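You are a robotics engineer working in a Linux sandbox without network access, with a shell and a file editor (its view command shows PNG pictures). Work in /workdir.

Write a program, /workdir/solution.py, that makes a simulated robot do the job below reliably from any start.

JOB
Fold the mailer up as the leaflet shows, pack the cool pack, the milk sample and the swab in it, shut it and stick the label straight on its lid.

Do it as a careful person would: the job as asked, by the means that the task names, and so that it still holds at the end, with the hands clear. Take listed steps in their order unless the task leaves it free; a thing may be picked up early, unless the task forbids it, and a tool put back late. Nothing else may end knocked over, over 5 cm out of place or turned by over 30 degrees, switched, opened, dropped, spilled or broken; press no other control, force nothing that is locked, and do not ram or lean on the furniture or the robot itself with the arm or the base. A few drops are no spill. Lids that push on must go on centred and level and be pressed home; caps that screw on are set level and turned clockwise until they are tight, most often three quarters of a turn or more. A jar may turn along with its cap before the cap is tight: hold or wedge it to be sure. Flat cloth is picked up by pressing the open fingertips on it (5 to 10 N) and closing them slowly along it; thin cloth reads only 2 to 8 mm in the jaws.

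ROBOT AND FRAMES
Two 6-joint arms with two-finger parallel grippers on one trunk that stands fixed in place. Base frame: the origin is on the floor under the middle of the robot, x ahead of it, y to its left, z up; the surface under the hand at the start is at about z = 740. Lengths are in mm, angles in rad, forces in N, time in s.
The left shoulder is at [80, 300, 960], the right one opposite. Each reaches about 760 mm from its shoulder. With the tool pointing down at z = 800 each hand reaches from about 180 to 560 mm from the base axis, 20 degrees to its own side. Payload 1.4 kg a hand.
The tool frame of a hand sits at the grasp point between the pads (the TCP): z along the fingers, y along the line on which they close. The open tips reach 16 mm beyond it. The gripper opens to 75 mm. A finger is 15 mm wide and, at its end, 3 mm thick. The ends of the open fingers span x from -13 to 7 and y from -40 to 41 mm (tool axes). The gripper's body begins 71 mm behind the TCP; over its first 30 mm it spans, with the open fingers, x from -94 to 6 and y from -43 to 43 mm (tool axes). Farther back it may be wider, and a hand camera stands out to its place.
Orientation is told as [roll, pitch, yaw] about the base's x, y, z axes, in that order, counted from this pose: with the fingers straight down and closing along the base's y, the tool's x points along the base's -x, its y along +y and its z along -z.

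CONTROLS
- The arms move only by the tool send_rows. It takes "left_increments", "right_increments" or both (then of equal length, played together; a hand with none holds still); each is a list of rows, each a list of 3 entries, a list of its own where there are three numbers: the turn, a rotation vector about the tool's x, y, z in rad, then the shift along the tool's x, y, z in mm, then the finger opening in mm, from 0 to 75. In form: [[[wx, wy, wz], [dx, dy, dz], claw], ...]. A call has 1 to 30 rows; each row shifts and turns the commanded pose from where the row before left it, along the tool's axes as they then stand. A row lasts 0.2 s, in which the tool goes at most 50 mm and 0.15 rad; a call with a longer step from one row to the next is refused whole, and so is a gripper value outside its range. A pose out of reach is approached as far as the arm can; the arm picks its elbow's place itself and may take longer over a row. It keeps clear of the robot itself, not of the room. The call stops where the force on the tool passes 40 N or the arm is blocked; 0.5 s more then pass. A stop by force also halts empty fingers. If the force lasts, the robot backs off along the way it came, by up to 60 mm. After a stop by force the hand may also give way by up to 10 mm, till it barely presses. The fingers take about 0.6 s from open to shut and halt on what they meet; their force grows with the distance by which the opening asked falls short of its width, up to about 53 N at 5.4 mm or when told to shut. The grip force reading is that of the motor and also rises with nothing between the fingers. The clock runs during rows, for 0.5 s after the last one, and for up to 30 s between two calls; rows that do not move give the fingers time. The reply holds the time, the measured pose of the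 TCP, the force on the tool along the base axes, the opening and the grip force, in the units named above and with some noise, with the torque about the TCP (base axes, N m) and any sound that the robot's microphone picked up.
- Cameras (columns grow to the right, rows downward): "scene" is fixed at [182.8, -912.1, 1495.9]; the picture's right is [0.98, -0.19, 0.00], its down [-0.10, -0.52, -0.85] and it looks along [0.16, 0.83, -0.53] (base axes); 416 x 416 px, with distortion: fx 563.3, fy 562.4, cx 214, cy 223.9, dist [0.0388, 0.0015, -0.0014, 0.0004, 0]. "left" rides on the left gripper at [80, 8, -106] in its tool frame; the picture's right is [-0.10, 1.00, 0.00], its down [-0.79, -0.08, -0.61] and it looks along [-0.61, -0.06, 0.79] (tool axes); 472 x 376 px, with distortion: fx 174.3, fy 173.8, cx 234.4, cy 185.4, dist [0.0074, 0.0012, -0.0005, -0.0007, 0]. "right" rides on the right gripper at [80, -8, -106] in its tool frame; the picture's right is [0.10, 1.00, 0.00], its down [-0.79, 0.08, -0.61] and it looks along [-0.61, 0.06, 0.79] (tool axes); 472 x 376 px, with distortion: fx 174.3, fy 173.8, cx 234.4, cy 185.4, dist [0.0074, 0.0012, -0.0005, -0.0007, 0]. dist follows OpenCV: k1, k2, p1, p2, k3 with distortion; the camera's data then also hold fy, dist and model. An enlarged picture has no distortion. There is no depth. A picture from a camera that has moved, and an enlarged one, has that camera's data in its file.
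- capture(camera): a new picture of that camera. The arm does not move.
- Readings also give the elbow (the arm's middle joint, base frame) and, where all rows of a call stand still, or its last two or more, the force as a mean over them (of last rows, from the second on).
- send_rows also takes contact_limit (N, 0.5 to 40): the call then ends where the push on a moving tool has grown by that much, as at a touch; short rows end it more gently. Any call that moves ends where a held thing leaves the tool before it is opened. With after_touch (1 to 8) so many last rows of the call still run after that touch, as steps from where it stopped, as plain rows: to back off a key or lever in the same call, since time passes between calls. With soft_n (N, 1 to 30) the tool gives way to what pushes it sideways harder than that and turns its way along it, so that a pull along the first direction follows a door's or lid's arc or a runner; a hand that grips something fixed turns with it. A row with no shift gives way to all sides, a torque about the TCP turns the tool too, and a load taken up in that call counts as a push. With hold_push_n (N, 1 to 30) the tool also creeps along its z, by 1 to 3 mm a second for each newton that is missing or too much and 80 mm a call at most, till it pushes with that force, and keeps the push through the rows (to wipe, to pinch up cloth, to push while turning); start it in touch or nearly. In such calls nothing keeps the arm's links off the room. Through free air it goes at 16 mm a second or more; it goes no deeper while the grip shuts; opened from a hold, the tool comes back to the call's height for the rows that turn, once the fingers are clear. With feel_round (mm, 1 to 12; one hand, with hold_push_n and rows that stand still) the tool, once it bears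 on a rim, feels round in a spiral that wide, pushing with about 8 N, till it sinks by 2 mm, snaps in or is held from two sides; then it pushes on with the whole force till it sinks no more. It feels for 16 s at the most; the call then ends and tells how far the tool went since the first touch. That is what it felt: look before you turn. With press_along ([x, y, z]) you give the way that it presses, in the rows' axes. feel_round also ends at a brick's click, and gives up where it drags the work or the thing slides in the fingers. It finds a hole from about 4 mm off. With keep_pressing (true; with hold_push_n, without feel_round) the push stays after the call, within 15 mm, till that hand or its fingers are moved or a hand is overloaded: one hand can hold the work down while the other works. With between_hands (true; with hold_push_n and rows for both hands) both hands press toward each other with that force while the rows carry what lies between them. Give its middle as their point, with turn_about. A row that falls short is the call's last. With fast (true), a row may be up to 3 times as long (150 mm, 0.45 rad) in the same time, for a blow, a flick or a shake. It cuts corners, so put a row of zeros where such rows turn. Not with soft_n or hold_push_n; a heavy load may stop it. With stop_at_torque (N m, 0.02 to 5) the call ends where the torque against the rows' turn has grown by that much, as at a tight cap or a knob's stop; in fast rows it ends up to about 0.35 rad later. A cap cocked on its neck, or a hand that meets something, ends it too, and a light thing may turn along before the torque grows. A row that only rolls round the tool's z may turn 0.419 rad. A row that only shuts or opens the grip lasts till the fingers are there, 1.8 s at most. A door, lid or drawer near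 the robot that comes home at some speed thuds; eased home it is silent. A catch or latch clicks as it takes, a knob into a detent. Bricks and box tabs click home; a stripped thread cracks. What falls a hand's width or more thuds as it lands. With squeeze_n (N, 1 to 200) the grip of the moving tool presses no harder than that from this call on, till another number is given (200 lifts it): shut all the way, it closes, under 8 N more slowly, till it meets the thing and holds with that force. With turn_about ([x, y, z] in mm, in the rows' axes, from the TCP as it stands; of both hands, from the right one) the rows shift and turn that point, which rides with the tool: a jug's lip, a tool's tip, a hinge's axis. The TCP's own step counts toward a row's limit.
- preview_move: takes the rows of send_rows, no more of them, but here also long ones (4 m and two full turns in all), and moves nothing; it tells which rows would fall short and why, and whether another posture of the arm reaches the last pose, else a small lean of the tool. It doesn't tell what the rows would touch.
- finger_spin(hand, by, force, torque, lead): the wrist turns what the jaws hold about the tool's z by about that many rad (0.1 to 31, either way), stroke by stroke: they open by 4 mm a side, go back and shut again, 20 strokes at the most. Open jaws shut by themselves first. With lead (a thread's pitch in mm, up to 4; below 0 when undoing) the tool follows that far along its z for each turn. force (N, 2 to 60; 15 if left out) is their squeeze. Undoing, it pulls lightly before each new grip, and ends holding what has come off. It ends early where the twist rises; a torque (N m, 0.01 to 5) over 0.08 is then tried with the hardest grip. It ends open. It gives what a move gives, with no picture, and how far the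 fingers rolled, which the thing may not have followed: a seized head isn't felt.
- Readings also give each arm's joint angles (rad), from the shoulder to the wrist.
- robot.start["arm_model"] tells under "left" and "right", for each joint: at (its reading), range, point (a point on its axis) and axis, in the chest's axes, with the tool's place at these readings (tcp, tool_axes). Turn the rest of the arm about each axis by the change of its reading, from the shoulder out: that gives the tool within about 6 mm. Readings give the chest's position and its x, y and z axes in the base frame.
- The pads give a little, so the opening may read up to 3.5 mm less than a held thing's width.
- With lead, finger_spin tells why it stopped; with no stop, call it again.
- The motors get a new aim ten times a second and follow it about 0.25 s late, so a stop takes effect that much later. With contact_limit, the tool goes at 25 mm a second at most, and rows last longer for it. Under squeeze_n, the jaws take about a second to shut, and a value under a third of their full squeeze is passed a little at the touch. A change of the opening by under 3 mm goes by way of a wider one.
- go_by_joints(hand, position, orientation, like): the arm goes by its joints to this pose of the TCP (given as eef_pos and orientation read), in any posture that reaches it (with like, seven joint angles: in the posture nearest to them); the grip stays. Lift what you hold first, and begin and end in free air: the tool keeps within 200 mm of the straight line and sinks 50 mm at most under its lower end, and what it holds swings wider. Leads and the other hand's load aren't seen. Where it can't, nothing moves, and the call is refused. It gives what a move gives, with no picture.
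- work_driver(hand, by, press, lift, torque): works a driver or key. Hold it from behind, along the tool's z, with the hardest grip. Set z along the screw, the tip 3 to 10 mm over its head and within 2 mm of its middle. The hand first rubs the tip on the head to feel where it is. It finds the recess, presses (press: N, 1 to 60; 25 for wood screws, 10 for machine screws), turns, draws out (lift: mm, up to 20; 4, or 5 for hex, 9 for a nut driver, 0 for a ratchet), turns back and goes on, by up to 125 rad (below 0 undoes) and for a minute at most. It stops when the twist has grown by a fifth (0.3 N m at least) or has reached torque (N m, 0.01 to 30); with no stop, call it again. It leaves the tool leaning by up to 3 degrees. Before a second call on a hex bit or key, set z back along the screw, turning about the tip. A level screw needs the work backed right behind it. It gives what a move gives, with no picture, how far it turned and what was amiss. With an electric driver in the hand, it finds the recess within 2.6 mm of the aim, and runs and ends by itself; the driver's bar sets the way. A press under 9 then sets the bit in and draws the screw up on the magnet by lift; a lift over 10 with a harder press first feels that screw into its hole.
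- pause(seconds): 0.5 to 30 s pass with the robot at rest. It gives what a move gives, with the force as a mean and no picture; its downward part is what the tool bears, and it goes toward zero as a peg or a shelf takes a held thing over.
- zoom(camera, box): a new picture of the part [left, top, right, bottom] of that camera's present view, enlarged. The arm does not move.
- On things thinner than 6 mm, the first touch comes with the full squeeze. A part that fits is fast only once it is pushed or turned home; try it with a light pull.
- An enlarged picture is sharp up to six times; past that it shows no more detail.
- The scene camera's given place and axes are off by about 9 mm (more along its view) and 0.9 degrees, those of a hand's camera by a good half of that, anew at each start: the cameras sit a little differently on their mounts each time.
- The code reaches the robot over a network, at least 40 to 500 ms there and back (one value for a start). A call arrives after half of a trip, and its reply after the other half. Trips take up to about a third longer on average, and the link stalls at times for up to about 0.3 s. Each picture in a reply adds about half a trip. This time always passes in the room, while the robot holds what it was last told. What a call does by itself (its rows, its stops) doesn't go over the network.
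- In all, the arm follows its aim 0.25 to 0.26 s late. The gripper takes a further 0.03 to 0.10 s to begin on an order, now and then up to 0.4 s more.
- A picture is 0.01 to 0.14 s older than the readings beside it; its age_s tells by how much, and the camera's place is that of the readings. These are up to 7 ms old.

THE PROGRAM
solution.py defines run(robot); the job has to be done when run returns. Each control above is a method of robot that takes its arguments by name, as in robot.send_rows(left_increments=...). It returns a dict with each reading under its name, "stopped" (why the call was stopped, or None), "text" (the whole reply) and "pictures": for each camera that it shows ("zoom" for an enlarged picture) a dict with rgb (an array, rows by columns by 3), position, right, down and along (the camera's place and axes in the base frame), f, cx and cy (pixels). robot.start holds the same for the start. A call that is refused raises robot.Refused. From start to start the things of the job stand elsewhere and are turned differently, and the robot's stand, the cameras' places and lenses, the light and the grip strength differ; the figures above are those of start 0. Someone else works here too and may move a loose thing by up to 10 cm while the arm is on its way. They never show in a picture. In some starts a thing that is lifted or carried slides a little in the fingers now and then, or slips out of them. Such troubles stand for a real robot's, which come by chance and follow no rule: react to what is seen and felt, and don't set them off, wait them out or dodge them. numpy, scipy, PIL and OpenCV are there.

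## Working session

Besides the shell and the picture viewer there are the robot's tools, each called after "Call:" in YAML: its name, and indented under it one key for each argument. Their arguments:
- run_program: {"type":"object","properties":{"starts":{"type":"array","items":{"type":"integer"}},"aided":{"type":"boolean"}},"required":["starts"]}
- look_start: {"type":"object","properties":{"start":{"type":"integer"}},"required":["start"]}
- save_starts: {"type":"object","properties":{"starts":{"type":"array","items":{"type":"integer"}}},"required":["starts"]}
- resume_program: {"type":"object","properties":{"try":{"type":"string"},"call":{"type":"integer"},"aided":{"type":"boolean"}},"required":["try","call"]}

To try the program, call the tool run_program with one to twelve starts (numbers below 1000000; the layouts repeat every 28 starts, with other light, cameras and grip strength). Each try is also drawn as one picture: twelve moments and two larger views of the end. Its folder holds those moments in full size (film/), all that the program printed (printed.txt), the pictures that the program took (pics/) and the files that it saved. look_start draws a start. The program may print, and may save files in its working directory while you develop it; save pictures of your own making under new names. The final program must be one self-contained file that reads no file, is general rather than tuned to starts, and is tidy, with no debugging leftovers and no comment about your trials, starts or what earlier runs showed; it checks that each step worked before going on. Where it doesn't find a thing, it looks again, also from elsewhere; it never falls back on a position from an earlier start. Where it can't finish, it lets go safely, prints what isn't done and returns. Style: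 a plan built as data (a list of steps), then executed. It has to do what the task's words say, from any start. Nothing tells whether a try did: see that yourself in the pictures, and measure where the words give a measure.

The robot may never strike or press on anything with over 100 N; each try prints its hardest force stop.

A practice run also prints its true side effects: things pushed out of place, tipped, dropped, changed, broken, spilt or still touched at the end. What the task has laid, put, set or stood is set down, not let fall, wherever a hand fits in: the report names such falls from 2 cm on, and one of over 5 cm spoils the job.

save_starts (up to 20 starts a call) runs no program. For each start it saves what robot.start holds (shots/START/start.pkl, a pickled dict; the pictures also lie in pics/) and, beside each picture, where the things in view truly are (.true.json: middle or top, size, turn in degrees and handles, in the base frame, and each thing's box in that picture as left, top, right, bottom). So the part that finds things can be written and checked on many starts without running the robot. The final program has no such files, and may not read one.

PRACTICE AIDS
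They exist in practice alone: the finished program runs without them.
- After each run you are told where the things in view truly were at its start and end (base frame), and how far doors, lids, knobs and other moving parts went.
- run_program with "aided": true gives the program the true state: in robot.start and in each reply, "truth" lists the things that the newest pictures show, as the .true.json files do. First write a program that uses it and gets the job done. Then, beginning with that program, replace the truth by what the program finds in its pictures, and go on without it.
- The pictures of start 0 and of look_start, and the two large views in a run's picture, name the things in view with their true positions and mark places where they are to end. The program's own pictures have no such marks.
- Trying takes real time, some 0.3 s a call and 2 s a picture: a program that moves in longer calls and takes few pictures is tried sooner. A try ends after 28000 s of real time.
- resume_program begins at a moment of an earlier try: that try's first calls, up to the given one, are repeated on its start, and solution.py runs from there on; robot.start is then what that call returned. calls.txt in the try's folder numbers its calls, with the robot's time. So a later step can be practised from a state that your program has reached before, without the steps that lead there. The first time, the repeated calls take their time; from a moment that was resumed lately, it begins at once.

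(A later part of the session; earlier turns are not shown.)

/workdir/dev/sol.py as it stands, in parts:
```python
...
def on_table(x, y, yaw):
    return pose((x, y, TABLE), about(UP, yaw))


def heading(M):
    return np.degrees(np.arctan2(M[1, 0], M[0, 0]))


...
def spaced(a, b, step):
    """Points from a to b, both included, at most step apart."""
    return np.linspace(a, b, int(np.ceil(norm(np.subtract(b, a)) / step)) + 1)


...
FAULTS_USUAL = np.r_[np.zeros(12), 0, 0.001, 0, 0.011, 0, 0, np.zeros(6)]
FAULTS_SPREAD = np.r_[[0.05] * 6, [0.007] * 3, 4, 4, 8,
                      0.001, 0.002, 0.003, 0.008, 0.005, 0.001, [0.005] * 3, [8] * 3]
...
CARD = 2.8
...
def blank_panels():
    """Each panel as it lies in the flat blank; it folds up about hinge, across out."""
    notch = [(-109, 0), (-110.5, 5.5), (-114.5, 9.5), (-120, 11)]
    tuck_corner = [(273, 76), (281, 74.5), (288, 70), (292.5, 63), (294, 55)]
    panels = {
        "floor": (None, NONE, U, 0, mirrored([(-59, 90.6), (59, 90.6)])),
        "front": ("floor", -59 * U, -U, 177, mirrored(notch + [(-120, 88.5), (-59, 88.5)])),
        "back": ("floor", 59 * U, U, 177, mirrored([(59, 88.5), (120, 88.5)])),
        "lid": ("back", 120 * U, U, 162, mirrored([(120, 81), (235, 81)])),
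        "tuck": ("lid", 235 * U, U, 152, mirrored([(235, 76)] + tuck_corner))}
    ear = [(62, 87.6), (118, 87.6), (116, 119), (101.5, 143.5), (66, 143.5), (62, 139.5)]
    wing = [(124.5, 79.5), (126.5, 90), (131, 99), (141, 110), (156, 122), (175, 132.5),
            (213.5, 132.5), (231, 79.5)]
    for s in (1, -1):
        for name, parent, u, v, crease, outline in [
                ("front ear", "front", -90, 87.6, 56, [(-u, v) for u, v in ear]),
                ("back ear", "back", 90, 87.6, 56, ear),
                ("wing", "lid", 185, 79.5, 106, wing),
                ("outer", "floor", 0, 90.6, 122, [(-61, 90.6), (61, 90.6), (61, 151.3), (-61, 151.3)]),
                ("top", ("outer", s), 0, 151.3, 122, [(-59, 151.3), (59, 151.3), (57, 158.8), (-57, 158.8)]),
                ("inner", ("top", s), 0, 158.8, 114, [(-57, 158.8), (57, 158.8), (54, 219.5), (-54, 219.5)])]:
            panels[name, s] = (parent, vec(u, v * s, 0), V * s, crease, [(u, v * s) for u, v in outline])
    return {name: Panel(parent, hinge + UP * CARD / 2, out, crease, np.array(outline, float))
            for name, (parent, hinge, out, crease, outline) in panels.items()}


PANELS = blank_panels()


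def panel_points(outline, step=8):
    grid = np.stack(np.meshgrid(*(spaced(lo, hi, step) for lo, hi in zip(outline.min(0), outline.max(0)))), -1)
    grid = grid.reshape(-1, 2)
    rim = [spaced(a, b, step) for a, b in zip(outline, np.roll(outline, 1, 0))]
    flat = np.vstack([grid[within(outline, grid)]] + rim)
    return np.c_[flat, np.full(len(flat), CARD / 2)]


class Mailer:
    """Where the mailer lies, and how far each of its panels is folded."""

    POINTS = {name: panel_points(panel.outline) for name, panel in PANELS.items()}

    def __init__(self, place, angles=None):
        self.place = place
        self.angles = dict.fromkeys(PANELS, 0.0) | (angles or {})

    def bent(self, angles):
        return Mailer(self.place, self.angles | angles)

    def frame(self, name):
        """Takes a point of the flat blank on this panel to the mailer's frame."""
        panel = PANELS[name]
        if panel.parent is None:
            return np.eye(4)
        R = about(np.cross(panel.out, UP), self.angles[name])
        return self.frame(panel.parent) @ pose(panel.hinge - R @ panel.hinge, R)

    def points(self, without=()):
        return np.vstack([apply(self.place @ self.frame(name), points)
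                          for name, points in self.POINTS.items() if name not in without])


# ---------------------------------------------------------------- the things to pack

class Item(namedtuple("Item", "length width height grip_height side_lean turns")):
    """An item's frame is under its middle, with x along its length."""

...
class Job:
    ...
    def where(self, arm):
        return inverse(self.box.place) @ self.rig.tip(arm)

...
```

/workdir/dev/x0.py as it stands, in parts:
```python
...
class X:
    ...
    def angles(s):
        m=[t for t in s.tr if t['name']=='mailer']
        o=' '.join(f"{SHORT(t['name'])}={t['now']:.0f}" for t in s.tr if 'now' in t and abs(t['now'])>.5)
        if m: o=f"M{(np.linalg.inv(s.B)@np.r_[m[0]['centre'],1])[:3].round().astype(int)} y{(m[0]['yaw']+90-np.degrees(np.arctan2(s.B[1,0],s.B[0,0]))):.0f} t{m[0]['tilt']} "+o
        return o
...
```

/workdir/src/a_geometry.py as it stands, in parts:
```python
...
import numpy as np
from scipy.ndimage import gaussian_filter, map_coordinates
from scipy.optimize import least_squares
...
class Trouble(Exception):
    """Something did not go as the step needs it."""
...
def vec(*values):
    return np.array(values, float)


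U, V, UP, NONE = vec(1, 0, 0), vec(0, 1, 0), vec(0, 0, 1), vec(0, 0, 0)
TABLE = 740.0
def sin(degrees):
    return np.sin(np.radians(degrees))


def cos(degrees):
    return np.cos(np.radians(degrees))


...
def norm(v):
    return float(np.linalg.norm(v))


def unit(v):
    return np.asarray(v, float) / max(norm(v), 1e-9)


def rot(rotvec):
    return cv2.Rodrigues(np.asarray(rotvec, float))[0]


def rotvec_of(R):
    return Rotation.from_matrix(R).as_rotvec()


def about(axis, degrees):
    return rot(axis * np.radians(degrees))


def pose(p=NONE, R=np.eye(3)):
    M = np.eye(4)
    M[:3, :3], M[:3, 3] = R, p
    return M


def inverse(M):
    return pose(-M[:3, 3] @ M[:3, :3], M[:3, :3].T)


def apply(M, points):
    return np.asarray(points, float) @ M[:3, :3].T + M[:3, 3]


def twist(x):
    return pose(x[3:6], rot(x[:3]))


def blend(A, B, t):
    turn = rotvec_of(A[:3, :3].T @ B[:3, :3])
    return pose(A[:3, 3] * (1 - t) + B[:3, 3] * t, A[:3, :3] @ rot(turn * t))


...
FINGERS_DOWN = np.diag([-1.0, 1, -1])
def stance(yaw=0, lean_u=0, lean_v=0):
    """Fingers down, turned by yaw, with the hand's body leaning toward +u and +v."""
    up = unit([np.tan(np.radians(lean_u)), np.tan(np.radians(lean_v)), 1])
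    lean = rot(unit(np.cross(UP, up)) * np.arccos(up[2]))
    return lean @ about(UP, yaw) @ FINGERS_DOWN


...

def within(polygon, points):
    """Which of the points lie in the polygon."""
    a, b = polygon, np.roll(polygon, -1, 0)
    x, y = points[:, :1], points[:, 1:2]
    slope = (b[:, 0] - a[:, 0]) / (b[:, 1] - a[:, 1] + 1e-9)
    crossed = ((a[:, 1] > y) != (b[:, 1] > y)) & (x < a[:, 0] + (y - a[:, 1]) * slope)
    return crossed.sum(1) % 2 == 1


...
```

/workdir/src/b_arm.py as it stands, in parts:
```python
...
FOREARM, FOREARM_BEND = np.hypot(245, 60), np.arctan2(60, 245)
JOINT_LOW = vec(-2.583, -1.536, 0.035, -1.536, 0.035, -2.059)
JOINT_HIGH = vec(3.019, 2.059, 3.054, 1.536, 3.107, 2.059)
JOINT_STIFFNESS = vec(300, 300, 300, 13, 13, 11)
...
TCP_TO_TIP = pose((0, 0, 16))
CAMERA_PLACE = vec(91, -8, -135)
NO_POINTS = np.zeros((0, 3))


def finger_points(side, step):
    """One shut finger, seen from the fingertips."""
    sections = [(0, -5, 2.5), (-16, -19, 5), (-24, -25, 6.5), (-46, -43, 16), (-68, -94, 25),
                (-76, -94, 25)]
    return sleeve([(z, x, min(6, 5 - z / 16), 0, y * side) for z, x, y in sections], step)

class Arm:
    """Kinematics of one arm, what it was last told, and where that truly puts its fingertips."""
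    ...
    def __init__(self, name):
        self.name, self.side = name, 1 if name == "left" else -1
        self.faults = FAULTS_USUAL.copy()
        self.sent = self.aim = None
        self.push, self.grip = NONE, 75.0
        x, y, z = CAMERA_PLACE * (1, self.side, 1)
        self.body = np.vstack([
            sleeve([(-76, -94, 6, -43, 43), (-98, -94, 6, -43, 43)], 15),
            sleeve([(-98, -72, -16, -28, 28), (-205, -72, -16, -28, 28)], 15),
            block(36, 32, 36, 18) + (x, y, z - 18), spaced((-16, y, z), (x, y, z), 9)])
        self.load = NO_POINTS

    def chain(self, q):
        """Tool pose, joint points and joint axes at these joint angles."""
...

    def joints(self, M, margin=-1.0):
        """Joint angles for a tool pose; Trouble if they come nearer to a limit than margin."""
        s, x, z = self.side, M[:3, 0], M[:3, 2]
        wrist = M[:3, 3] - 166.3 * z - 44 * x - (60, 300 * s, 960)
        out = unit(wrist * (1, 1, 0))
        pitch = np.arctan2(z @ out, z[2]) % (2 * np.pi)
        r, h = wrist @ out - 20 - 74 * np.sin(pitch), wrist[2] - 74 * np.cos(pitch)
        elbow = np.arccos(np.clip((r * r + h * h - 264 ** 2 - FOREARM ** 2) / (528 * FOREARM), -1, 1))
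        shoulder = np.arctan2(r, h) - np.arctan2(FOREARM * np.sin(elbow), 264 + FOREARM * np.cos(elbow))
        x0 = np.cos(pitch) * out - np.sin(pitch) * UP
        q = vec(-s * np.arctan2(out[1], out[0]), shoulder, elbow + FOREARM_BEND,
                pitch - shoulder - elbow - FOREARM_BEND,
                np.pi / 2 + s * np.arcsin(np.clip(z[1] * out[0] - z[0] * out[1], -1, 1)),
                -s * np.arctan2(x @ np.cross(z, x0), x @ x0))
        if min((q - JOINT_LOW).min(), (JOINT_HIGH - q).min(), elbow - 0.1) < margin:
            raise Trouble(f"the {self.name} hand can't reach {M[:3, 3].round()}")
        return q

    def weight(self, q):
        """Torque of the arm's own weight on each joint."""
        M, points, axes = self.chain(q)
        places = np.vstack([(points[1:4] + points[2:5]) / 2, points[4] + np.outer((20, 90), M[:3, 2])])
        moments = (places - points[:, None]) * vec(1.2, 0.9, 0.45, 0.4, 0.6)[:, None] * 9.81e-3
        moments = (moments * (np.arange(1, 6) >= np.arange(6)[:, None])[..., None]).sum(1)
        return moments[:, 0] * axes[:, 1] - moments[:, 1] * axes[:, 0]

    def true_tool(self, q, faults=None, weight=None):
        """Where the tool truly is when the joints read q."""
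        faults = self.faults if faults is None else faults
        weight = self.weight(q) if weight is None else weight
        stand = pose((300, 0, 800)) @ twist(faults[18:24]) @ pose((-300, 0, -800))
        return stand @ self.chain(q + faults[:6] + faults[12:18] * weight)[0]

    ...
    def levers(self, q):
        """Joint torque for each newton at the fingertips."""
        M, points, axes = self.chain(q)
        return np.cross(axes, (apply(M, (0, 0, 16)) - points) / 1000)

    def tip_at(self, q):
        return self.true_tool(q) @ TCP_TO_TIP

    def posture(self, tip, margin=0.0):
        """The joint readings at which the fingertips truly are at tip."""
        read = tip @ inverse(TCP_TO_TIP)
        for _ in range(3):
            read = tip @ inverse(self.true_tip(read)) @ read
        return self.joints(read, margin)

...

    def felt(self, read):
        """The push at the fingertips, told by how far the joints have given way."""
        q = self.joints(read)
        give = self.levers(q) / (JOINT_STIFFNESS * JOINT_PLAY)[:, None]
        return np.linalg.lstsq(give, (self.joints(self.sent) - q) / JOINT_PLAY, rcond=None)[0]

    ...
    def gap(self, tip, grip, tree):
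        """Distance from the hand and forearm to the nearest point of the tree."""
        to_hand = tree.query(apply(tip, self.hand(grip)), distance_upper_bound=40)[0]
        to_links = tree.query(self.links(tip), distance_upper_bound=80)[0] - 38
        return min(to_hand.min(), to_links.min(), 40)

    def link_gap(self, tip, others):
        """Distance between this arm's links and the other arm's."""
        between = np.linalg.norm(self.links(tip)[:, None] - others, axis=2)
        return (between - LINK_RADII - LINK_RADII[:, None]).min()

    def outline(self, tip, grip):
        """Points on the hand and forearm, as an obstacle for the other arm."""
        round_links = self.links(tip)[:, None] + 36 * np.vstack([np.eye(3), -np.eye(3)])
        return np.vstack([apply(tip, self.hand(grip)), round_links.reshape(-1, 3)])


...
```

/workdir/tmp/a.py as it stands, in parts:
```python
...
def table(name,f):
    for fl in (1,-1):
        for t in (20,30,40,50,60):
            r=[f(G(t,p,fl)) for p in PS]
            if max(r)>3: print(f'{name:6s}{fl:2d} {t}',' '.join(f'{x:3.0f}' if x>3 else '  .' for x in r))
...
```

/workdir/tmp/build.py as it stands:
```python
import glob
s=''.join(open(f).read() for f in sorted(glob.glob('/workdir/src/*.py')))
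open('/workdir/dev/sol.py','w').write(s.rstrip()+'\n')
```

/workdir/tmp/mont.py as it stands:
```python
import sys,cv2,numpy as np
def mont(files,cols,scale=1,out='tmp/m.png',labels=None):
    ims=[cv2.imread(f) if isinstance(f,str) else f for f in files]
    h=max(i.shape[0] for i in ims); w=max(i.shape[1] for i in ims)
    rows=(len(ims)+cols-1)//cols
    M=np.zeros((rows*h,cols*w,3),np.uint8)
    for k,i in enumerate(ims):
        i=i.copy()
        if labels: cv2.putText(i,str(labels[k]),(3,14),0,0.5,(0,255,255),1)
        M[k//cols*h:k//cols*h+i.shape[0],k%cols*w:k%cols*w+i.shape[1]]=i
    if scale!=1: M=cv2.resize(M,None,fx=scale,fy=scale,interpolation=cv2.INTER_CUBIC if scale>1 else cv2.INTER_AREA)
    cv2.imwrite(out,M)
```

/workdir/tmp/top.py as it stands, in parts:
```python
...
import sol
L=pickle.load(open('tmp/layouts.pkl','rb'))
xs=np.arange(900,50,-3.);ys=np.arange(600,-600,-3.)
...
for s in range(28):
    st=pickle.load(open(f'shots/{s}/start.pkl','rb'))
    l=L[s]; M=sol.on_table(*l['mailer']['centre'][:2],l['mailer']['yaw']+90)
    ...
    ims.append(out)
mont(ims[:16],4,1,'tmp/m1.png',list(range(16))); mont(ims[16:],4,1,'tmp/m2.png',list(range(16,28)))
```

```bash
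cd /workdir; cp -r src src_old; python - <<'E'
import re
s=open('src/b_arm.py').read()
s=s.replace('''NO_POINTS = np.zeros((0, 3))
''','''NO_POINTS = np.zeros((0, 3))


def off_beam(points):
    """Distance from the cross beam that carries the arms; below zero inside it."""
    ahead, beyond = points[:, 0] - 165, abs(points[:, 2] - 827) - 40
    return np.hypot(ahead.clip(0), beyond.clip(0)) + np.maximum(ahead, beyond).clip(None, 0)
''')
s=s.replace('''        self.sent = self.aim = None
        self.push, self.grip = NONE, 75.0
''','''        self.sent = self.aim = self.mount = None
        self.push, self.grip, self.engaged = NONE, 75.0, False
''')
a=s.index('    def joints(self'); b=s.index('    def weight(self')
s=s[:a]+'''    def joints(self, M):
        """Joint angles for a tool pose; out of reach, the elbow comes out overstretched."""
        s, x, z = self.side, M[:3, 0], M[:3, 2]
        wrist = M[:3, 3] - 166.3 * z - 44 * x - (60, 300 * s, 960)
        out = unit(wrist * (1, 1, 0))
        pitch = np.arctan2(z @ out, z[2]) % (2 * np.pi)
        r, h = wrist @ out - 20 - 74 * np.sin(pitch), wrist[2] - 74 * np.cos(pitch)
        stretch = (r * r + h * h - 264 ** 2 - FOREARM ** 2) / (528 * FOREARM)
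        elbow = np.arccos(min(max(stretch, -1), 0.99)) - 7 * min(max(stretch - 0.99, 0), 0.2)
        shoulder = np.arctan2(r, h) - np.arctan2(FOREARM * np.sin(elbow), 264 + FOREARM * np.cos(elbow))
        x0 = np.cos(pitch) * out - np.sin(pitch) * UP
        return vec(-s * np.arctan2(out[1], out[0]), shoulder, elbow + FOREARM_BEND,
                   pitch - shoulder - elbow - FOREARM_BEND,
                   np.pi / 2 + s * np.arcsin(z[1] * out[0] - z[0] * out[1]),
                   -s * np.arctan2(x @ cross(z, x0), x @ x0))

    def slack(self, q, grip):
        """How far a posture is from each joint's limits, in degrees, and from the beam, in mm."""
        M, points, _ = self.chain(q)
        hand = off_beam(apply(M @ TCP_TO_TIP, self.hand(grip))).min()
        return np.r_[np.degrees(q - JOINT_LOW), np.degrees(JOINT_HIGH - q), hand, off_beam(points[4:5]) - 32]

    def reaches(self, tip, margin, grip=0):
        return self.slack(self.posture(tip), grip).min() > margin

'''+s[b:]
s=s.replace('JOINT_LOW = vec(-2.583, -1.536, 0.035,','JOINT_LOW = vec(-2.583, -1.536, 0.45,')
a=s.index('    def posture(self'); b=s.index('    def felt(self')
s=s[:a]+'''    def camera(self, q, faults=None, weight=None):
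        """Where the hand's camera truly is when the joints read q."""
        faults = self.faults if faults is None else faults
        return self.true_tool(q, faults, weight) @ self.mount @ twist(faults[6:12])

    def sighting(self, target, R, distance):
        """The fingertips' pose from which the camera has target in the part of its view that is free."""
        eye = (inverse(TCP_TO_TIP) @ self.mount)[:3, 3]
        return pose(target - R @ (eye + distance * vec(-sin(14), 0, cos(14))), R)

    def posture(self, tip):
        """The joint readings at which the fingertips truly are at tip."""
        q = self.joints(tip @ inverse(TCP_TO_TIP))
        for _ in range(3):
            q = self.joints(tip @ inverse(self.tip_at(q)) @ self.chain(q)[0])
        return q

    def command(self, tip, grip, push):
        """The pose to ask for, so that the soft arm holds its tips at tip while pushing.

        Near the arm's limits the hand leans about its tips by as little as it has to.
        """
        def loaded(lean):
            q = self.posture(tip @ pose(R=about(lean, 1)))
            return q + self.levers(q) @ push / JOINT_STIFFNESS

        def strain(lean):
            return np.r_[lean, 10 * (self.slack(loaded(lean), grip) - 4).clip(None, 0)]

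        q = loaded(NONE)
        if self.slack(q, grip).min() < 4:
            lean = least_squares(strain, NONE, ftol=1e-3, max_nfev=12).x
            q = loaded(lean)
            if norm(lean) > 16 or self.slack(q, grip).min() < 1:
                raise Trouble(f"the {self.name} hand can't reach {tip[:3, 3].round()}")
        return self.chain(q)[0]

'''+s[b:]
s=s.replace("np.cross(axes, (apply","cross(axes, (apply")
open('src/b_arm.py','w').write(s)
s=open('src/a_geometry.py').read()
s=s.replace('''def rot(rotvec):''','''def cross(a, b):
    ahead, behind = [1, 2, 0], [2, 0, 1]
    return a[..., ahead] * b[..., behind] - a[..., behind] * b[..., ahead]


def rot(rotvec):''')
s=s.replace("np.cross(UP, up)","cross(UP, up)")
s=s.replace('''def unit(v):
    return np.asarray(v, float) / max(norm(v), 1e-9)
''','''def unit(v):
    return v / np.maximum(np.linalg.norm(v, axis=-1, keepdims=True), 1e-9)
''').replace("up = unit([np.tan(np.radians(lean_u)), np.tan(np.radians(lean_v)), 1])","up = unit(vec(np.tan(np.radians(lean_u)), np.tan(np.radians(lean_v)), 1))")
s=s.replace('''def within(polygon''','''def lattice(low, high, step):
    """A grid of points over a rectangle or a box, indexed like its axes."""
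    axes = (np.arange(a, b + step / 2, step) for a, b in zip(low, high))
    return np.stack(np.meshgrid(*axes, indexing="ij"), -1)


def within(polygon''')
s=s.replace("from scipy.ndimage import gaussian_filter, map_coordinates","from scipy.ndimage import gaussian_filter, gaussian_filter1d, map_coordinates")
open('src/a_geometry.py','w').write(s)
E
cat > src/d_rig.py <<'E'
# ---------------------------------------------------------------- moving

# A waypoint of the fingertips; what is left out stays as it was.
At = namedtuple("At", "p R grip push", defaults=(None,) * 4)
# One row of a move: the pose asked for, the fingertips' aim, the opening and the push.
Order = namedtuple("Order", "sent aim grip push")

HAND_GAP, LINK_GAP, THING_GAP = 18, 22, 14


def row_between(A, B, grip):
    change = inverse(A) @ B
    return [rotvec_of(change[:3, :3]).tolist(), change[:3, 3].tolist(), float(grip)]


def rows_needed(A, B, shift, turn):
    return max(norm(B[:3, 3] - A[:3, 3]) / shift, norm(rotvec_of(A[:3, :3].T @ B[:3, :3])) / turn)


def camera_place(picture):
    axes = np.array([picture["right"], picture["down"], picture["along"]]).T
    return pose(picture["position"], Rotation.from_matrix(axes).as_matrix())


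class Rig:
    """Moves the fingertips along waypoints, and finds free routes between them."""

    def __init__(self, robot):
        self.robot, self.reading, self.clicks = robot, robot.start, 0
        self.left, self.right = Arm("left"), Arm("right")
        self.arm = {1: self.left, -1: self.right}
        self.lens = robot.start["pictures"]
        for arm in self.arm.values():
            arm.mount = inverse(self.read(arm)) @ camera_place(self.lens[arm.name])
            self.take_stock(arm)

    def call(self, name, **arguments):
        try:
            reply = getattr(self.robot, name)(**arguments)
        except self.robot.Refused as refusal:
            raise Trouble(f"{name} was refused: {refusal}")
        if "left_eef_pos" in reply:
            self.reading = reply
            self.clicks += str(reply.get("heard", "")).count("click")
        return reply

    def picture(self, camera, box=None):
        if box is None:
            return self.call("capture", camera=camera)["pictures"][camera]
        return self.call("zoom", camera=camera, box=[int(side) for side in box])["pictures"]["zoom"]

    def read(self, arm):
        turn = Rotation.from_euler("xyz", self.reading[arm.name + "_orientation"])
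        return pose(self.reading[arm.name + "_eef_pos"], turn.as_matrix() @ FINGERS_DOWN)

    def tip(self, arm):
        return arm.tip_at(arm.joints(self.read(arm)))

    def felt(self, arm):
        return arm.felt(self.read(arm))

    def width(self, arm):
        return self.reading[arm.name + "_gripper_width"]

    def take_stock(self, arm):
        arm.sent, arm.aim, arm.push = self.read(arm), self.tip(arm), NONE

    def wait(self, seconds):
        self.call("pause", seconds=seconds)

    def move(self, paths, frame=np.eye(4), step=30, **options):
        """Plays each arm's waypoints (given in frame) together, step mm in a row at most."""
        now, orders = {arm: (arm.aim, arm.grip, arm.push) for arm in paths}, []
        for i in range(max(map(len, paths.values()))):
            then, count = {}, 1
            for arm, (tip, grip, push) in now.items():
                at = paths[arm][min(i, len(paths[arm]) - 1)]
                then[arm] = (pose(tip[:3, 3] if at.p is None else apply(frame, at.p),
                                  tip[:3, :3] if at.R is None else frame[:3, :3] @ at.R),
                             grip if at.grip is None else at.grip,
                             push if at.push is None else frame[:3, :3] @ at.push)
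                count = max(count, rows_needed(tip, then[arm][0], step, 0.12), norm(then[arm][2] - push) / 3)
            for t in np.linspace(0, 1, int(np.ceil(count - 1e-6)) + 1)[1:]:
                orders.append({})
                for arm in paths:
                    (A, g0, f0), (B, g1, f1) = now[arm], then[arm]
                    state = blend(A, B, t), g0 + (g1 - g0) * t, f0 + (f1 - f0) * t
                    orders[-1][arm] = Order(arm.command(*state), *state)
            now = then
        self.play(orders, options)

    def play(self, orders, options):
        """Sends the orders as rows.  A stop makes both arms forget what they were told."""
        while orders:
            rows, played = {arm.name + "_increments": [] for arm in orders[0]}, []
            while orders and len(played) < 30:
                need = max(rows_needed(arm.sent, order.sent, 49, 0.145) for arm, order in orders[0].items())
                for arm, order in orders[0].items():
                    sent = blend(arm.sent, order.sent, 1 / max(np.ceil(need), 1))
                    rows[arm.name + "_increments"].append(row_between(arm.sent, sent, order.grip))
                    arm.sent, arm.aim, arm.grip, arm.push = order._replace(sent=sent)
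                played.append(orders[0] if need > 1 else orders.pop(0))
            reply = self.call("send_rows", **rows, **options)
            stopped = reply["stopped"] or ("out of reach" if "out of reach" in reply["text"] else "")
            if stopped:
                idle = {arm: Order(arm.sent, arm.aim, arm.grip, arm.push) for arm in self.arm.values()}
                for arm in self.arm.values():
                    self.take_stock(arm)
                if "left the tool" not in stopped:
                    raise Trouble(f"a move ended early ({stopped})")
                done = int(re.search(r"row (\d+)", reply["text"])[1])
                orders = [idle | order for order in played[min(done, len(played) - 1):] + orders]

    def beside(self, arm):
        partner = self.arm[-arm.side]
        return cKDTree(partner.outline(partner.aim, partner.grip)), partner.links(partner.aim)

    def crowded(self, arm, tip, grip):
        """Whether the other arm is near this pose."""
        other, links = self.beside(arm)
        return arm.gap(tip, grip, other) < 40 or arm.link_gap(tip, links) < 55

    def allowed(self, arm, route):
        """Whether the robot itself would follow the route."""
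        route = route[::-1][::len(route) // 30 + 1][::-1]
        sent = [arm.sent] + [arm.command(M, arm.grip, NONE) for M in route]
        rows = [row_between(A, B, arm.grip) for A, B in zip(sent, sent[1:])]
        return "fall short" not in self.call("preview_move", **{arm.name + "_increments": rows})["text"]

    def route(self, arm, goal, grip, things, gap=THING_GAP):
        """A short route that is nowhere tighter than it has to be at its own ends.

        It leaves and arrives in a straight line, and goes by the joints in between.
        """
        things, (other, links) = cKDTree(things), self.beside(arm)
        start, goal = (arm.tip_at(arm.joints(arm.command(end, grip, NONE))) for end in (arm.aim, goal))
        grip = max(grip, arm.grip)

        def room(tip):
            hand = apply(tip, arm.hand(grip))
            return vec(arm.gap(tip, grip, other) - HAND_GAP, arm.link_gap(tip, links) - LINK_GAP,
                       arm.gap(tip, grip, things) - gap, hand[:, 2].min() - TABLE - gap, off_beam(hand).min() - 20)

        def sidings(end):
            """Straight ways from an end that lose no room, each with its last posture."""
            least, found = room(end).clip(None, 0) - 2.5, [([end], arm.posture(end))]
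            toward = unit((vec(60, 300 * arm.side, 0) - end[:3, 3]) * (1, 1, 0))
            for way in (UP, -end[:3, 2], unit(UP + toward), unit(UP + V * arm.side), unit(UP - U),
                        unit(UP + U), V * arm.side):
                line = [end]
                for far in (5, 11, 19, 32, 48, 66, 86, 108, 130, 155):
                    line = line + [pose(way * far) @ end]
                    if (room(line[-1]) < least).any():
                        break
                    if far in (32, 66, 108, 155) and arm.reaches(line[-1], 2, grip):
                        found.append((line, arm.posture(line[-1])))
            return [(line, q) for line, q in found if room(line[-1]).min() > -3] or found

        def distance(a, b):
            return norm((a - b) * (450, 450, 350, 230, 180, 130))

        def swing(a, b):
            return np.linspace(a, b, 2 + int(distance(a, b) / 20))[1:]

        def length(line):
            return norm(line[-1][:3, 3] - line[0][:3, 3])

        leaving, arriving, chance, tries = sidings(start), sidings(goal), np.random.default_rng(0), []
        for spread in np.repeat([0, 0.15, 0.3, 0.5], 200):
            (out, a), (back, b) = (ways[chance.integers(len(ways))] for ways in (leaving, arriving))
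            via = a + (b - a) * chance.random(6) + chance.normal(0, spread, 6) if spread else (a + b) / 2
            via = np.clip(via, JOINT_LOW + 0.1, JOINT_HIGH - 0.1)
            cost = length(out) + length(back) + distance(a, via) + distance(via, b)
            tries.append((round(cost, 3), (out, a, via, b, back)))
        for slack in (3, 8):
            for _, (out, a, via, b, back) in sorted(dict(tries).items()):
                postures = np.vstack([swing(a, via), swing(via, b)])
                least = np.minimum(room(out[-1]), room(back[-1])).clip(None, 0) - slack
                if all((room(arm.tip_at(q)) > least).all() for q in chance.permutation(postures)):
                    route = sparse(out)[1:] + [arm.tip_at(q) for q in postures[-3::-2][::-1]] + sparse(back)[::-1]
                    if self.allowed(arm, route):
                        return route
        raise Trouble(f"no free route for the {arm.name} hand")

    def travel(self, arm, goal, grip, things, gap=THING_GAP):
        route = self.route(arm, goal, grip, things, gap)
        self.move({arm: [At(M[:3, 3], M[:3, :3], grip, NONE) for M in route]}, step=44)
E
python - <<'E'
s=open('/workdir/src/d_rig.py').read()
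s=s.replace("route = sparse(out)[1:] + [arm.tip_at(q) for q in postures[-3::-2][::-1]] + sparse(back)[::-1]","route = out[2::2] + [arm.tip_at(q) for q in postures[-3::-2][::-1]] + back[::-2]")
open('/workdir/src/d_rig.py','w').write(s)
E
```

```text
(no output)
```

```bash
cd /workdir; sed -i 's/86, 108, 130, 155)/86, 108, 130, 150)/; s/(32, 66, 108, 155)/(32, 66, 108, 150)/' src/d_rig.py; python - <<'E'
s=open('src/c_mailer.py').read()
a=s.index('PANELS = blank_panels()')
s=s[:a]+'''PANELS = blank_panels()
NAMES = list(PANELS)


def lineage(name):
    """A panel and those whose folding moves it."""
    return [name] + lineage(PANELS[name].parent) if name else []


def panel_points(outline, step=8):
    grid = lattice(outline.min(0) + step / 2, outline.max(0), step).reshape(-1, 2)
    rim = [spaced(a, b, step) for a, b in zip(outline, np.roll(outline, 1, 0))]
    flat = np.vstack([grid[within(outline, grid)]] + rim)
    return np.c_[flat, np.full(len(flat), CARD / 2)]


def blank_chart():
    """The number of the panel at each millimetre of the flat blank, counted from (-300, -300)."""
    chart = np.full((601, 601), -1, np.int32)
    for number, panel in enumerate(PANELS.values()):
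        cv2.fillPoly(chart, [(panel.outline[:, ::-1] + 300).round().astype(np.int32)], number)
    return chart


def panel_at(points, chart=blank_chart()):
    cells = (np.nan_to_num(points[..., :2]) + 300.5).clip(0, 600).astype(int)
    return chart[cells[..., 0], cells[..., 1]]


def blank_rims(step=7):
    """Points along the sides of all panels: the panel's number, the point and the way outward."""
    rims = []
    for number, panel in enumerate(PANELS.values()):
        for a, b in zip(panel.outline, np.roll(panel.outline, 1, 0)):
            out = unit(b - a)[::-1] * (1, -1)
            out = -out if within(panel.outline, np.array([(a + b) / 2 + out]))[0] else out
            count = int(norm(b - a) / step)
            rims += [(number, *(a + (b - a) * (i + 0.5) / count), CARD / 2, *out, 0) for i in range(count)]
    rims = np.array(rims)
    return rims[:, 0].astype(int), rims[:, 1:4], rims[:, 4:]


# The edges that an eye can see: each one's panel, its point, the way across it in the
# eye's view, and whether it has something other than the mailer behind it.
Edges = namedtuple("Edges", "panel point across lone")


class Mailer:
    """Where the mailer lies, and how far each of its panels is folded."""

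    POINTS = {name: panel_points(panel.outline) for name, panel in PANELS.items()}
    RIMS = blank_rims()
    MOVED_BY = np.array([[hinge in lineage(name) for hinge in NAMES] for name in NAMES])

    def __init__(self, place, angles=None):
        self.place = place
        self.angles = dict.fromkeys(PANELS, 0.0) | (angles or {})

    def bent(self, angles):
        return Mailer(self.place, self.angles | angles)

    def fold(self, name):
        panel = PANELS[name]
        R = about(cross(panel.out, UP), self.angles[name])
        return pose(panel.hinge - R @ panel.hinge, R)

    def frame(self, name):
        """Takes a point of the flat blank on this panel to the mailer's frame."""
        return self.frame(PANELS[name].parent) @ self.fold(name) if PANELS[name].parent else np.eye(4)

    def frames(self):
        """The frames of all panels, on the table."""
        frames = {None: self.place}
        for name, panel in PANELS.items():
            frames[name] = frames[panel.parent] @ self.fold(name)
        return np.array([frames[name] for name in NAMES])

    def points(self):
        return np.vstack([apply(frame, points) for frame, points in zip(self.frames(), self.POINTS.values())])

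    def edges(self, eye, frames=None):
        frames = self.frames() if frames is None else frames
        panel, flat, out = self.RIMS
        point, out = (np.einsum("nij,nj->ni", frames[panel, :3, :3], v) for v in (flat, out))
        point, normal = point + frames[panel, :3, 3], frames[panel, :3, 2]
        facing = (unit(eye - point) * normal).sum(1)
        point += normal * np.sign(facing)[:, None] * CARD / 2
        across = unit(cross(cross(normal, out), point - eye))
        across *= np.sign((across * out).sum(1))[:, None]
        depths = depth_along(frames, eye, point + 3 * across)
        behind, depth = depths.argmin(0), depths.min(0)
        flush = (depth < 8) & ((frames[behind, :3, 2] * normal).sum(1) > cos(25))
        keep = (depth > -5) & ~flush & (abs(facing) > 0.12)
        return Edges(panel[keep], point[keep], across[keep], np.isinf(depth[keep]))


def depth_along(frames, eye, points):
    """For each panel and point: how far beyond the point the ray from eye meets the panel."""
    rays = unit(points - eye) @ frames[:, :3, :3]
    start = (eye - frames[:, None, :3, 3]) @ frames[:, :3, :3]
    far = (CARD / 2 - start[..., 2]) / (rays[..., 2] + 1e-12)
    met = (panel_at(start + far[..., None] * rays) == np.arange(len(frames))[:, None]) & (far > 0)
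    return np.where(met, far - np.linalg.norm(points - eye, axis=1), np.inf)
'''
s=s.replace('''    ear = [(62''','''    ear = [(62''')
open('src/c_mailer.py','w').write(s)
E
cat > src/e_vision.py <<'E'
# ---------------------------------------------------------------- seeing

class View:
    """A picture, the place of its camera, and the parts of it that the robot hides."""

    def __init__(self, picture, place, slack=1.0):
        self.place, self.eye, self.slack = place, place[:3, 3], slack
        self.focal = vec(picture["f"], picture.get("fy", picture["f"]))
        self.centre = vec(picture["cx"], picture["cy"])
        self.distortion = picture.get("dist", np.zeros(5))
        self.log = gaussian_filter(np.log(picture["rgb"].astype(np.float32) + 12), (0.6, 0.6, 0))
        self.light = self.log[..., 2]
        self.warmth = gaussian_filter(self.log[..., 0] - self.light, 0.8)
        self.hidden = np.zeros(self.light.shape, np.uint8)

    def move_to(self, place):
        self.place, self.eye = place, place[:3, 3]

    def local(self, points):
        return (points - self.eye) @ self.place[:3, :3]

    def pixels(self, local):
        k1, k2, p1, p2, k3 = self.distortion
        x, y = np.moveaxis(local[..., :2] / local[..., 2:].clip(1), -1, 0)
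        r = (x * x + y * y).clip(None, 4)
        radial = 1 + r * (k1 + r * (k2 + r * k3))
        bent = np.stack([x * radial + 2 * p1 * x * y + p2 * (r + 2 * x * x),
                         y * radial + 2 * p2 * x * y + p1 * (r + 2 * y * y)], -1)
        return bent * self.focal + self.centre

    def project(self, points):
        return self.pixels(self.local(points))

    def read(self, image, pixels):
        return map_coordinates(image, np.moveaxis(pixels[..., ::-1], -1, 0), order=1, mode="nearest")

    def shows(self, pixels):
        inside = ((pixels > 2) & (pixels < np.subtract(self.light.shape[::-1], 3))).all(-1)
        column, row = np.moveaxis(np.where(inside[..., None], pixels, 0).astype(int), -1, 0)
        return inside & (self.hidden[row, column] == 0)

    def hide(self, points, radius):
        local = self.local(points)
        local = local[local[:, 2] > 2 * radius]
        for (x, y), far in zip(self.pixels(local).clip(-5000, 5000), local):
            size = radius * self.focal[0] * norm(far) / far[2] ** 2
            cv2.circle(self.hidden, (int(x), int(y)), int(min(size, 300)) + 1, 1, -1)

    def wood(self, pixels):
        """From -1 for grey and white to 1 for the table's brown."""
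        return ((self.read(self.warmth, pixels) - 0.33) / 0.12).clip(-1, 1)

    def overhead(self, image, points):
        """What the picture shows at these points of the room; 0 where it doesn't show them."""
        pixels = self.project(points)
        return self.read(image, pixels) * self.shows(pixels)

    def cardness(self):
        """1 where the picture is pale like card or paper, -1 on wood, 0 on dark things."""
        wood = ((self.warmth - 0.33) / 0.12).clip(-1, 1)
        level = np.median(self.log[..., 0][wood > 0.9]) if (wood > 0.9).any() else 4.5
        pale = ((self.light - level + 0.1) / 0.15).clip(0, 1) * (self.warmth > -0.3)
        return np.where(wood > 0, -wood, -wood * pale)


def best_match(evidence, origin, step, template, yaws):
    """Where and how turned a template fits a map best, and how well (1 at the most)."""
    square = lattice((-310, -310), (310, 310), step)
    found = []
    for yaw in yaws:
        kernel = template(square @ about(UP, yaw)[:2, :2]).astype(np.float32)
        scores = cv2.filter2D(evidence.astype(np.float32), -1, kernel, borderType=cv2.BORDER_CONSTANT)
        cell = np.unravel_index(scores.argmax(), scores.shape)
        found.append((scores.max() / abs(kernel).sum(), *(origin + step * np.array(cell)), yaw))
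    score, x, y, yaw = max(found)
    return on_table(x, y, yaw), score


TABLE_MAP = np.insert(lattice((100, -600), (850, 600), 5), 2, TABLE, -1)


def find_blank(views):
    def template(points):
        card = (panel_at(points) >= 0).astype(np.uint8)
        return 2.5 * card - 1.5 * cv2.dilate(card, np.ones((13, 13)))

    evidence = np.sum([view.overhead(view.cardness(), TABLE_MAP) for view in views], 0)
    return best_match(np.tanh(evidence / 1.5), TABLE_MAP[0, 0, :2], 5, template, range(-180, 180, 4))


def edge_offsets(view, edges, reach):
    """How far across each edge, within reach mm, the picture has one, and the trust in it."""
    pixels = view.project(edges.point)
    step = view.project(edges.point + edges.across) - pixels
    scale = np.linalg.norm(step, axis=1)[:, None]
    offsets = np.linspace(-1, 1, 33) * (reach + 1.5 / scale)
    profile = view.read(view.light - 0.6 * view.warmth, pixels[:, None] + offsets[..., None] * step[:, None])
    fall = -gaussian_filter1d(profile, 1.2, axis=1, order=1)
    peak = np.maximum(fall, -0.6 * fall * ~edges.lone[:, None]).argmax(1)
    offset = offsets[np.arange(len(peak)), peak]
    inner, outer = (pixels + offset[:, None] * step + side * 2.5 * step / scale for side in (-1, 1))
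    contrast = abs(view.read(view.light, inner) - view.read(view.light, outer))
    on_wood = view.wood(outer + 1.5 * step / scale) > 0
    trust = np.where(on_wood, edges.lone, 0.3 * (contrast / 0.15 - 0.3).clip(0, 1))
    valid = (peak > 0) & (peak < 32) & (view.wood(inner - step / scale) < 0) & view.shows(inner) & view.shows(outer)
    return offset, trust * valid * (view.local(edges.point)[:, 2] > 40), 1 / scale[:, 0]


def fit_mailer(box, views, spread, reaches=(9, 6, 4, 3, 2, 2)):
    """Fits the mailer's place and folds, and within their slack the cameras, to the edges seen.

    spread tells by how much each may be off: x, y and yaw, then each panel's fold.  Returns
    the fitted mailer, what is left of the spread, and the number of edge points that agree.
    """
    spread = np.r_[spread, np.outer([view.slack for view in views], [0.22] * 3 + [0.9] * 3).ravel()] + 1e-4
    change, own = np.zeros(len(spread)), 3 + len(NAMES)
    for reach in reaches:
        frames, rows = box.frames(), []
        axes = np.array([F[:3, :3] @ cross(panel.out, UP) for F, panel in zip(frames, PANELS.values())])
        hinges = np.array([apply(F, panel.hinge) for F, panel in zip(frames, PANELS.values())])
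        for number, view in enumerate(views):
            edges = box.edges(view.eye, frames)
            offset, trust, grain = edge_offsets(view, edges, reach)
            moment = np.radians(cross(edges.point, edges.across))
            J = np.zeros((len(offset), len(spread)))
            J[:, :2] = edges.across[:, :2]
            J[:, 2] = np.radians(cross(edges.point - box.place[:3, 3], edges.across)[:, 2])
            J[:, 3:own] = (moment @ axes.T - edges.across @ np.radians(cross(axes, hinges)).T) * box.MOVED_BY[edges.panel]
            J[:, own + 6 * number:][:, :6] = -np.c_[np.radians(cross(edges.point - view.eye, edges.across)), edges.across]
            rows.append((J, offset, trust, np.hypot(grain / 2, reach / 4)))
        J, offset, trust, noise = map(np.concatenate, zip(*rows))
        move = np.zeros(len(spread))
        for scale in (3, 2, 1.5, 1.5):
            weight = trust / (1 + ((offset - J @ move) / noise / scale) ** 2) ** 2 / (2 * noise) ** 2
            information = J.T @ (J * weight[:, None]) + np.diag(spread ** -2)
            move = np.linalg.solve(information, J.T @ (weight * offset) - change * spread ** -2)
        change += move
        box = Mailer(on_table(*box.place[:2, 3] + move[:2], heading(box.place) + move[2]),
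                     {name: box.angles[name] + turn for name, turn in zip(NAMES, move[3:own])})
        for view, shift in zip(views, move[own:].reshape(-1, 6)):
            view.move_to(pose(view.eye + shift[3:], about(shift[:3], 1) @ view.place[:3, :3]))
    left = np.sqrt(np.diag(np.linalg.inv(information)))[:own]
    return box, left, (trust * (abs(offset - J @ move) < 2 * noise)).sum()


def swivel_to_blank(view, box):
    """Turns a camera that may be off by some degrees till the blank's outline fits roughly."""
    edges = box.edges(view.eye)
    turns = Rotation.from_rotvec(lattice((-8, -8, -6), (8, 8, 6), 1.6).reshape(-1, 3), degrees=True).as_matrix()
    card, score = gaussian_filter(view.cardness(), 2), 0
    for side in (-1, 1):
        pixels = view.pixels(view.local((edges.point + 7 * side * edges.across)[edges.lone][::2]) @ turns)
        score = score - side * (view.read(card, pixels) * view.shows(pixels)).sum(1)
    view.move_to(view.place @ pose(R=turns[score.argmax()]))


FINGERTIPS = np.array([(4.6, -39.75, 15.5), (4.6, 39.75, 15.5)])


def find_fingertips(view, mount):
    """The pixels of the two open fingertips, seen against card."""
    grey, tips = view.log.mean(2), []
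    for x, y in view.pixels(apply(inverse(mount), FINGERTIPS)).astype(int):
        left, top = max(x - 45, 0), max(y - 60, 0)
        patch = grey[top:y + 100, left:x + 45]
        dark = patch < (np.median(patch[:20]) + np.percentile(patch[-30:], 25)) / 2
        _, parts = cv2.connectedComponents(cv2.morphologyEx(dark.astype(np.uint8), cv2.MORPH_OPEN, np.ones((5, 5))))
        rows, columns = np.nonzero(parts == np.bincount(parts[-1], minlength=2)[1:].argmax() + 1)
        if not len(rows) or rows.min() < 10:
            raise Trouble("the fingertips don't stand out")
        tips.append((left + columns[rows < rows.min() + 5].mean(), top + rows.min() - 0.5))
    return np.array(tips)


def calibrate(place, sightings, tips):
    """Finds each arm's faults, and the blank's place.

    sightings: (arm, joint readings, camera's pose in the blank's frame); tips: arm -> (view, pixels).
    Returns the blank's place, and by how many mm each sighting is off.
    """
    arms = list({arm: None for arm, _, _ in sightings})
    weights = [arm.weight(q) for arm, q, _ in sightings]
    known = {}

    def unpack(x):
        blank = on_table(*place[:2, 3] + 30 * x[:2], heading(place) + 5 * x[2])
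        return blank, dict(zip(arms, FAULTS_USUAL + FAULTS_SPREAD * x[3:].reshape(len(arms), -1)))

    def cameras(arm, faults):
        key = arm, faults.tobytes()
        if key not in known:
            known[key] = [arm.camera(q, faults, weight) for (own, q, _), weight in zip(sightings, weights) if own is arm]
        return known[key]

    seen = np.array([camera for arm in arms for own, _, camera in sightings if own is arm])

    def misfits(x):
        blank, faults = unpack(x)
        off = np.linalg.inv(blank @ seen) @ np.concatenate([cameras(arm, faults[arm]) for arm in arms])
        turn = np.c_[off[:, 2, 1], off[:, 0, 2], off[:, 1, 0]]
        aside = off[:, :3, 3] + cross(turn, vec(0, -110, 240))
        return np.c_[turn / 0.003, aside / 0.6]

    def residuals(x):
        faults = unpack(x)[1]
        at_tips = [view.pixels(apply(inverse(arm.mount @ twist(faults[arm][6:12])), FINGERTIPS)) - pixels
                   for arm, (view, pixels) in tips.items()]
        return np.r_[misfits(x).ravel(), np.ravel(at_tips) / 0.7, x]

    x = np.zeros(3 + 24 * len(arms))
    for loss in ("soft_l1", "cauchy"):
        x = least_squares(residuals, x, loss=loss, f_scale=2, ftol=1e-3, max_nfev=15).x
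    blank, faults = unpack(x)
    for arm in arms:
        arm.faults = faults[arm]
    return blank, np.linalg.norm(misfits(x)[:, 3:], axis=1) * 0.6
E
python tmp/build.py; cat > tmp/t1.py <<'E'
import pickle,sys,json,os,time
sys.path.insert(0,'dev'); sys.path.insert(0,'tmp')
from sol import *
from mont import mont
np.set_printoptions(precision=2,suppress=True,linewidth=200)
L=pickle.load(open('tmp/layouts.pkl','rb')); ims=[]
class R: pass
for s in sorted(map(int,os.listdir('shots'))):
    R.start=st=pickle.load(open(f'shots/{s}/start.pkl','rb')); rig=Rig(R); t=time.time()
    views=[View(st['pictures']['scene'],camera_place(st['pictures']['scene']))]
    for a in rig.arm.values():
        v=View(st['pictures'][a.name],a.camera(a.joints(rig.read(a)))); views.append(v)
    for v in views:
        for a in rig.arm.values(): v.hide(apply(a.aim,a.hand(a.grip)),10); v.hide(a.links(a.aim),45)
    P,sc=find_blank(views); l=L[s%28]; T=on_table(*l['mailer']['centre'][:2],l['mailer']['yaw']+90); D=inverse(T)@P
    print(s,D[:2,3].round(),round(heading(D)),round(sc,2),round(time.time()-t,1),end=' | ')
    if s in(0,2,4,12,25,46): ims+=[np.repeat(((v.cardness()*127+127)*(1-.5*v.hidden)).astype('u1')[...,None],3,2) for v in views[:2]]
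mont(ims,4,.8,'tmp/m1.png')
E
python tmp/t1.py
```

```text
0 [  4. -19.] 3 0.52 0.8 | 1 [ 7. 21.] 0 0.72 0.5 | 2 [-12.  -3.] 1 0.64 1.0 | 3 [12.  4.] 0 0.63 0.5 | 4 [18. 18.] -5 0.56 0.5 | 5 [-5.  9.] -1 0.57 0.5 | 6 [-7. -4.] 2 0.68 0.5 | 7 [-13.  -5.] 1 0.69 0.5 | 8 [-14.   9.] 0 0.66 0.5 | 9 [-12.  -9.] 1 0.64 0.5 | 10 [ 5. -1.] -1 0.69 0.5 | 11 [2. 8.] 3 0.67 0.5 | 12 [-12.  13.] -1 0.59 0.7 | 13 [ -3. -11.] 2 0.67 0.9 | 14 [12.  6.] 0 0.6 1.0 | 15 [ -3. -19.] 0 0.61 0.9 | 16 [ -1. -11.] 2 0.61 0.9 | 17 [-16.  -6.] 1 0.71 0.9 | 18 [-10.  -8.] -1 0.7 0.9 | 19 [  2. -11.] 1 0.63 0.9 | 20 [-7. 11.] 0 0.69 0.9 | 21 [-19.   3.] 1 0.7 0.9 | 22 [-10. -12.] 1 0.6 0.9 | 23 [8. 9.] 1 0.67 0.9 | 24 [-6.  0.] 0 0.7 0.9 | 25 [-11. -13.] -1 0.64 1.0 | 26 [6. 1.] 0 0.73 1.0 | 27 [ 5. -8.] -2 0.59 1.0 | 28 [12.  2.] -1 0.56 1.0 | 29 [-2. -0.] 0 0.7 1.0 | 30 [9. 6.] -3 0.62 1.0 | 31 [-1. 21.] 0 0.6 1.0 | 32 [10. -1.] -1 0.54 1.0 | 33 [ 4. 17.] -1 0.61 1.0 | 34 [-12.  -4.] 2 0.65 1.0 | 35 [18.  1.] 5 0.61 1.0 | 36 [0. 5.] 0 0.58 1.0 | 37 [ -9. -13.] 1 0.62 1.0 | 38 [ -2. -13.] -1 0.68 0.9 | 39 [-5. 11.] 3 0.65 0.9 | 40 [  0. -17.] 3 0.64 1.0 | 41 [ 8. -9.] 2 0.65 1.0 | 42 [10. -5.] 0 0.56 1.0 | 43 [-8.  1.] 0 0.68 0.8 | 44 [-4. -7.] 2 0.55 0.6 | 45 [ 3. -2.] 1 0.65 0.6 | 46 [-6. 12.] -1 0.72 0.5 | 47 [10. -4.] 1 0.69 0.6 | 48 [-2. -4.] 0 0.66 0.9 | 49 [-4. 18.] 1 0.65 0.9 | 50 [ 6. -7.] 1 0.64 1.0 | 51 [ 1. -0.] -3 0.62 1.0 | 52 [-0. -3.] 0 0.62 0.9 | 53 [  0. -14.] -1 0.48 1.0 | 54 [-1. -2.] 0 0.64 1.0 | 55 [  2. -14.] 2 0.63 1.0 | 58 [ 9. -1.] -3 0.6 1.0 | 60 [12. 14.] -5 0.55 1.0 | 61 [-3.  4.] -1 0.6 0.6 | 69 [-12.   1.] 2 0.54 0.5 | 70 [-1. -3.] 0 0.57 0.5 | 74 [-21. -11.] 3 0.56 0.5 | 77 [-9. -2.] 1 0.67 0.5 | 81 [-1. -9.] -1 0.63 0.5 | 82 [19. -6.] 0 0.74 0.5 | 83 [-2. 11.] 2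 0.55 0.5 | 102 [-18.   4.] -1 0.65 0.5 | 130 [-15.  -7.] 3 0.61 0.5 | 
```

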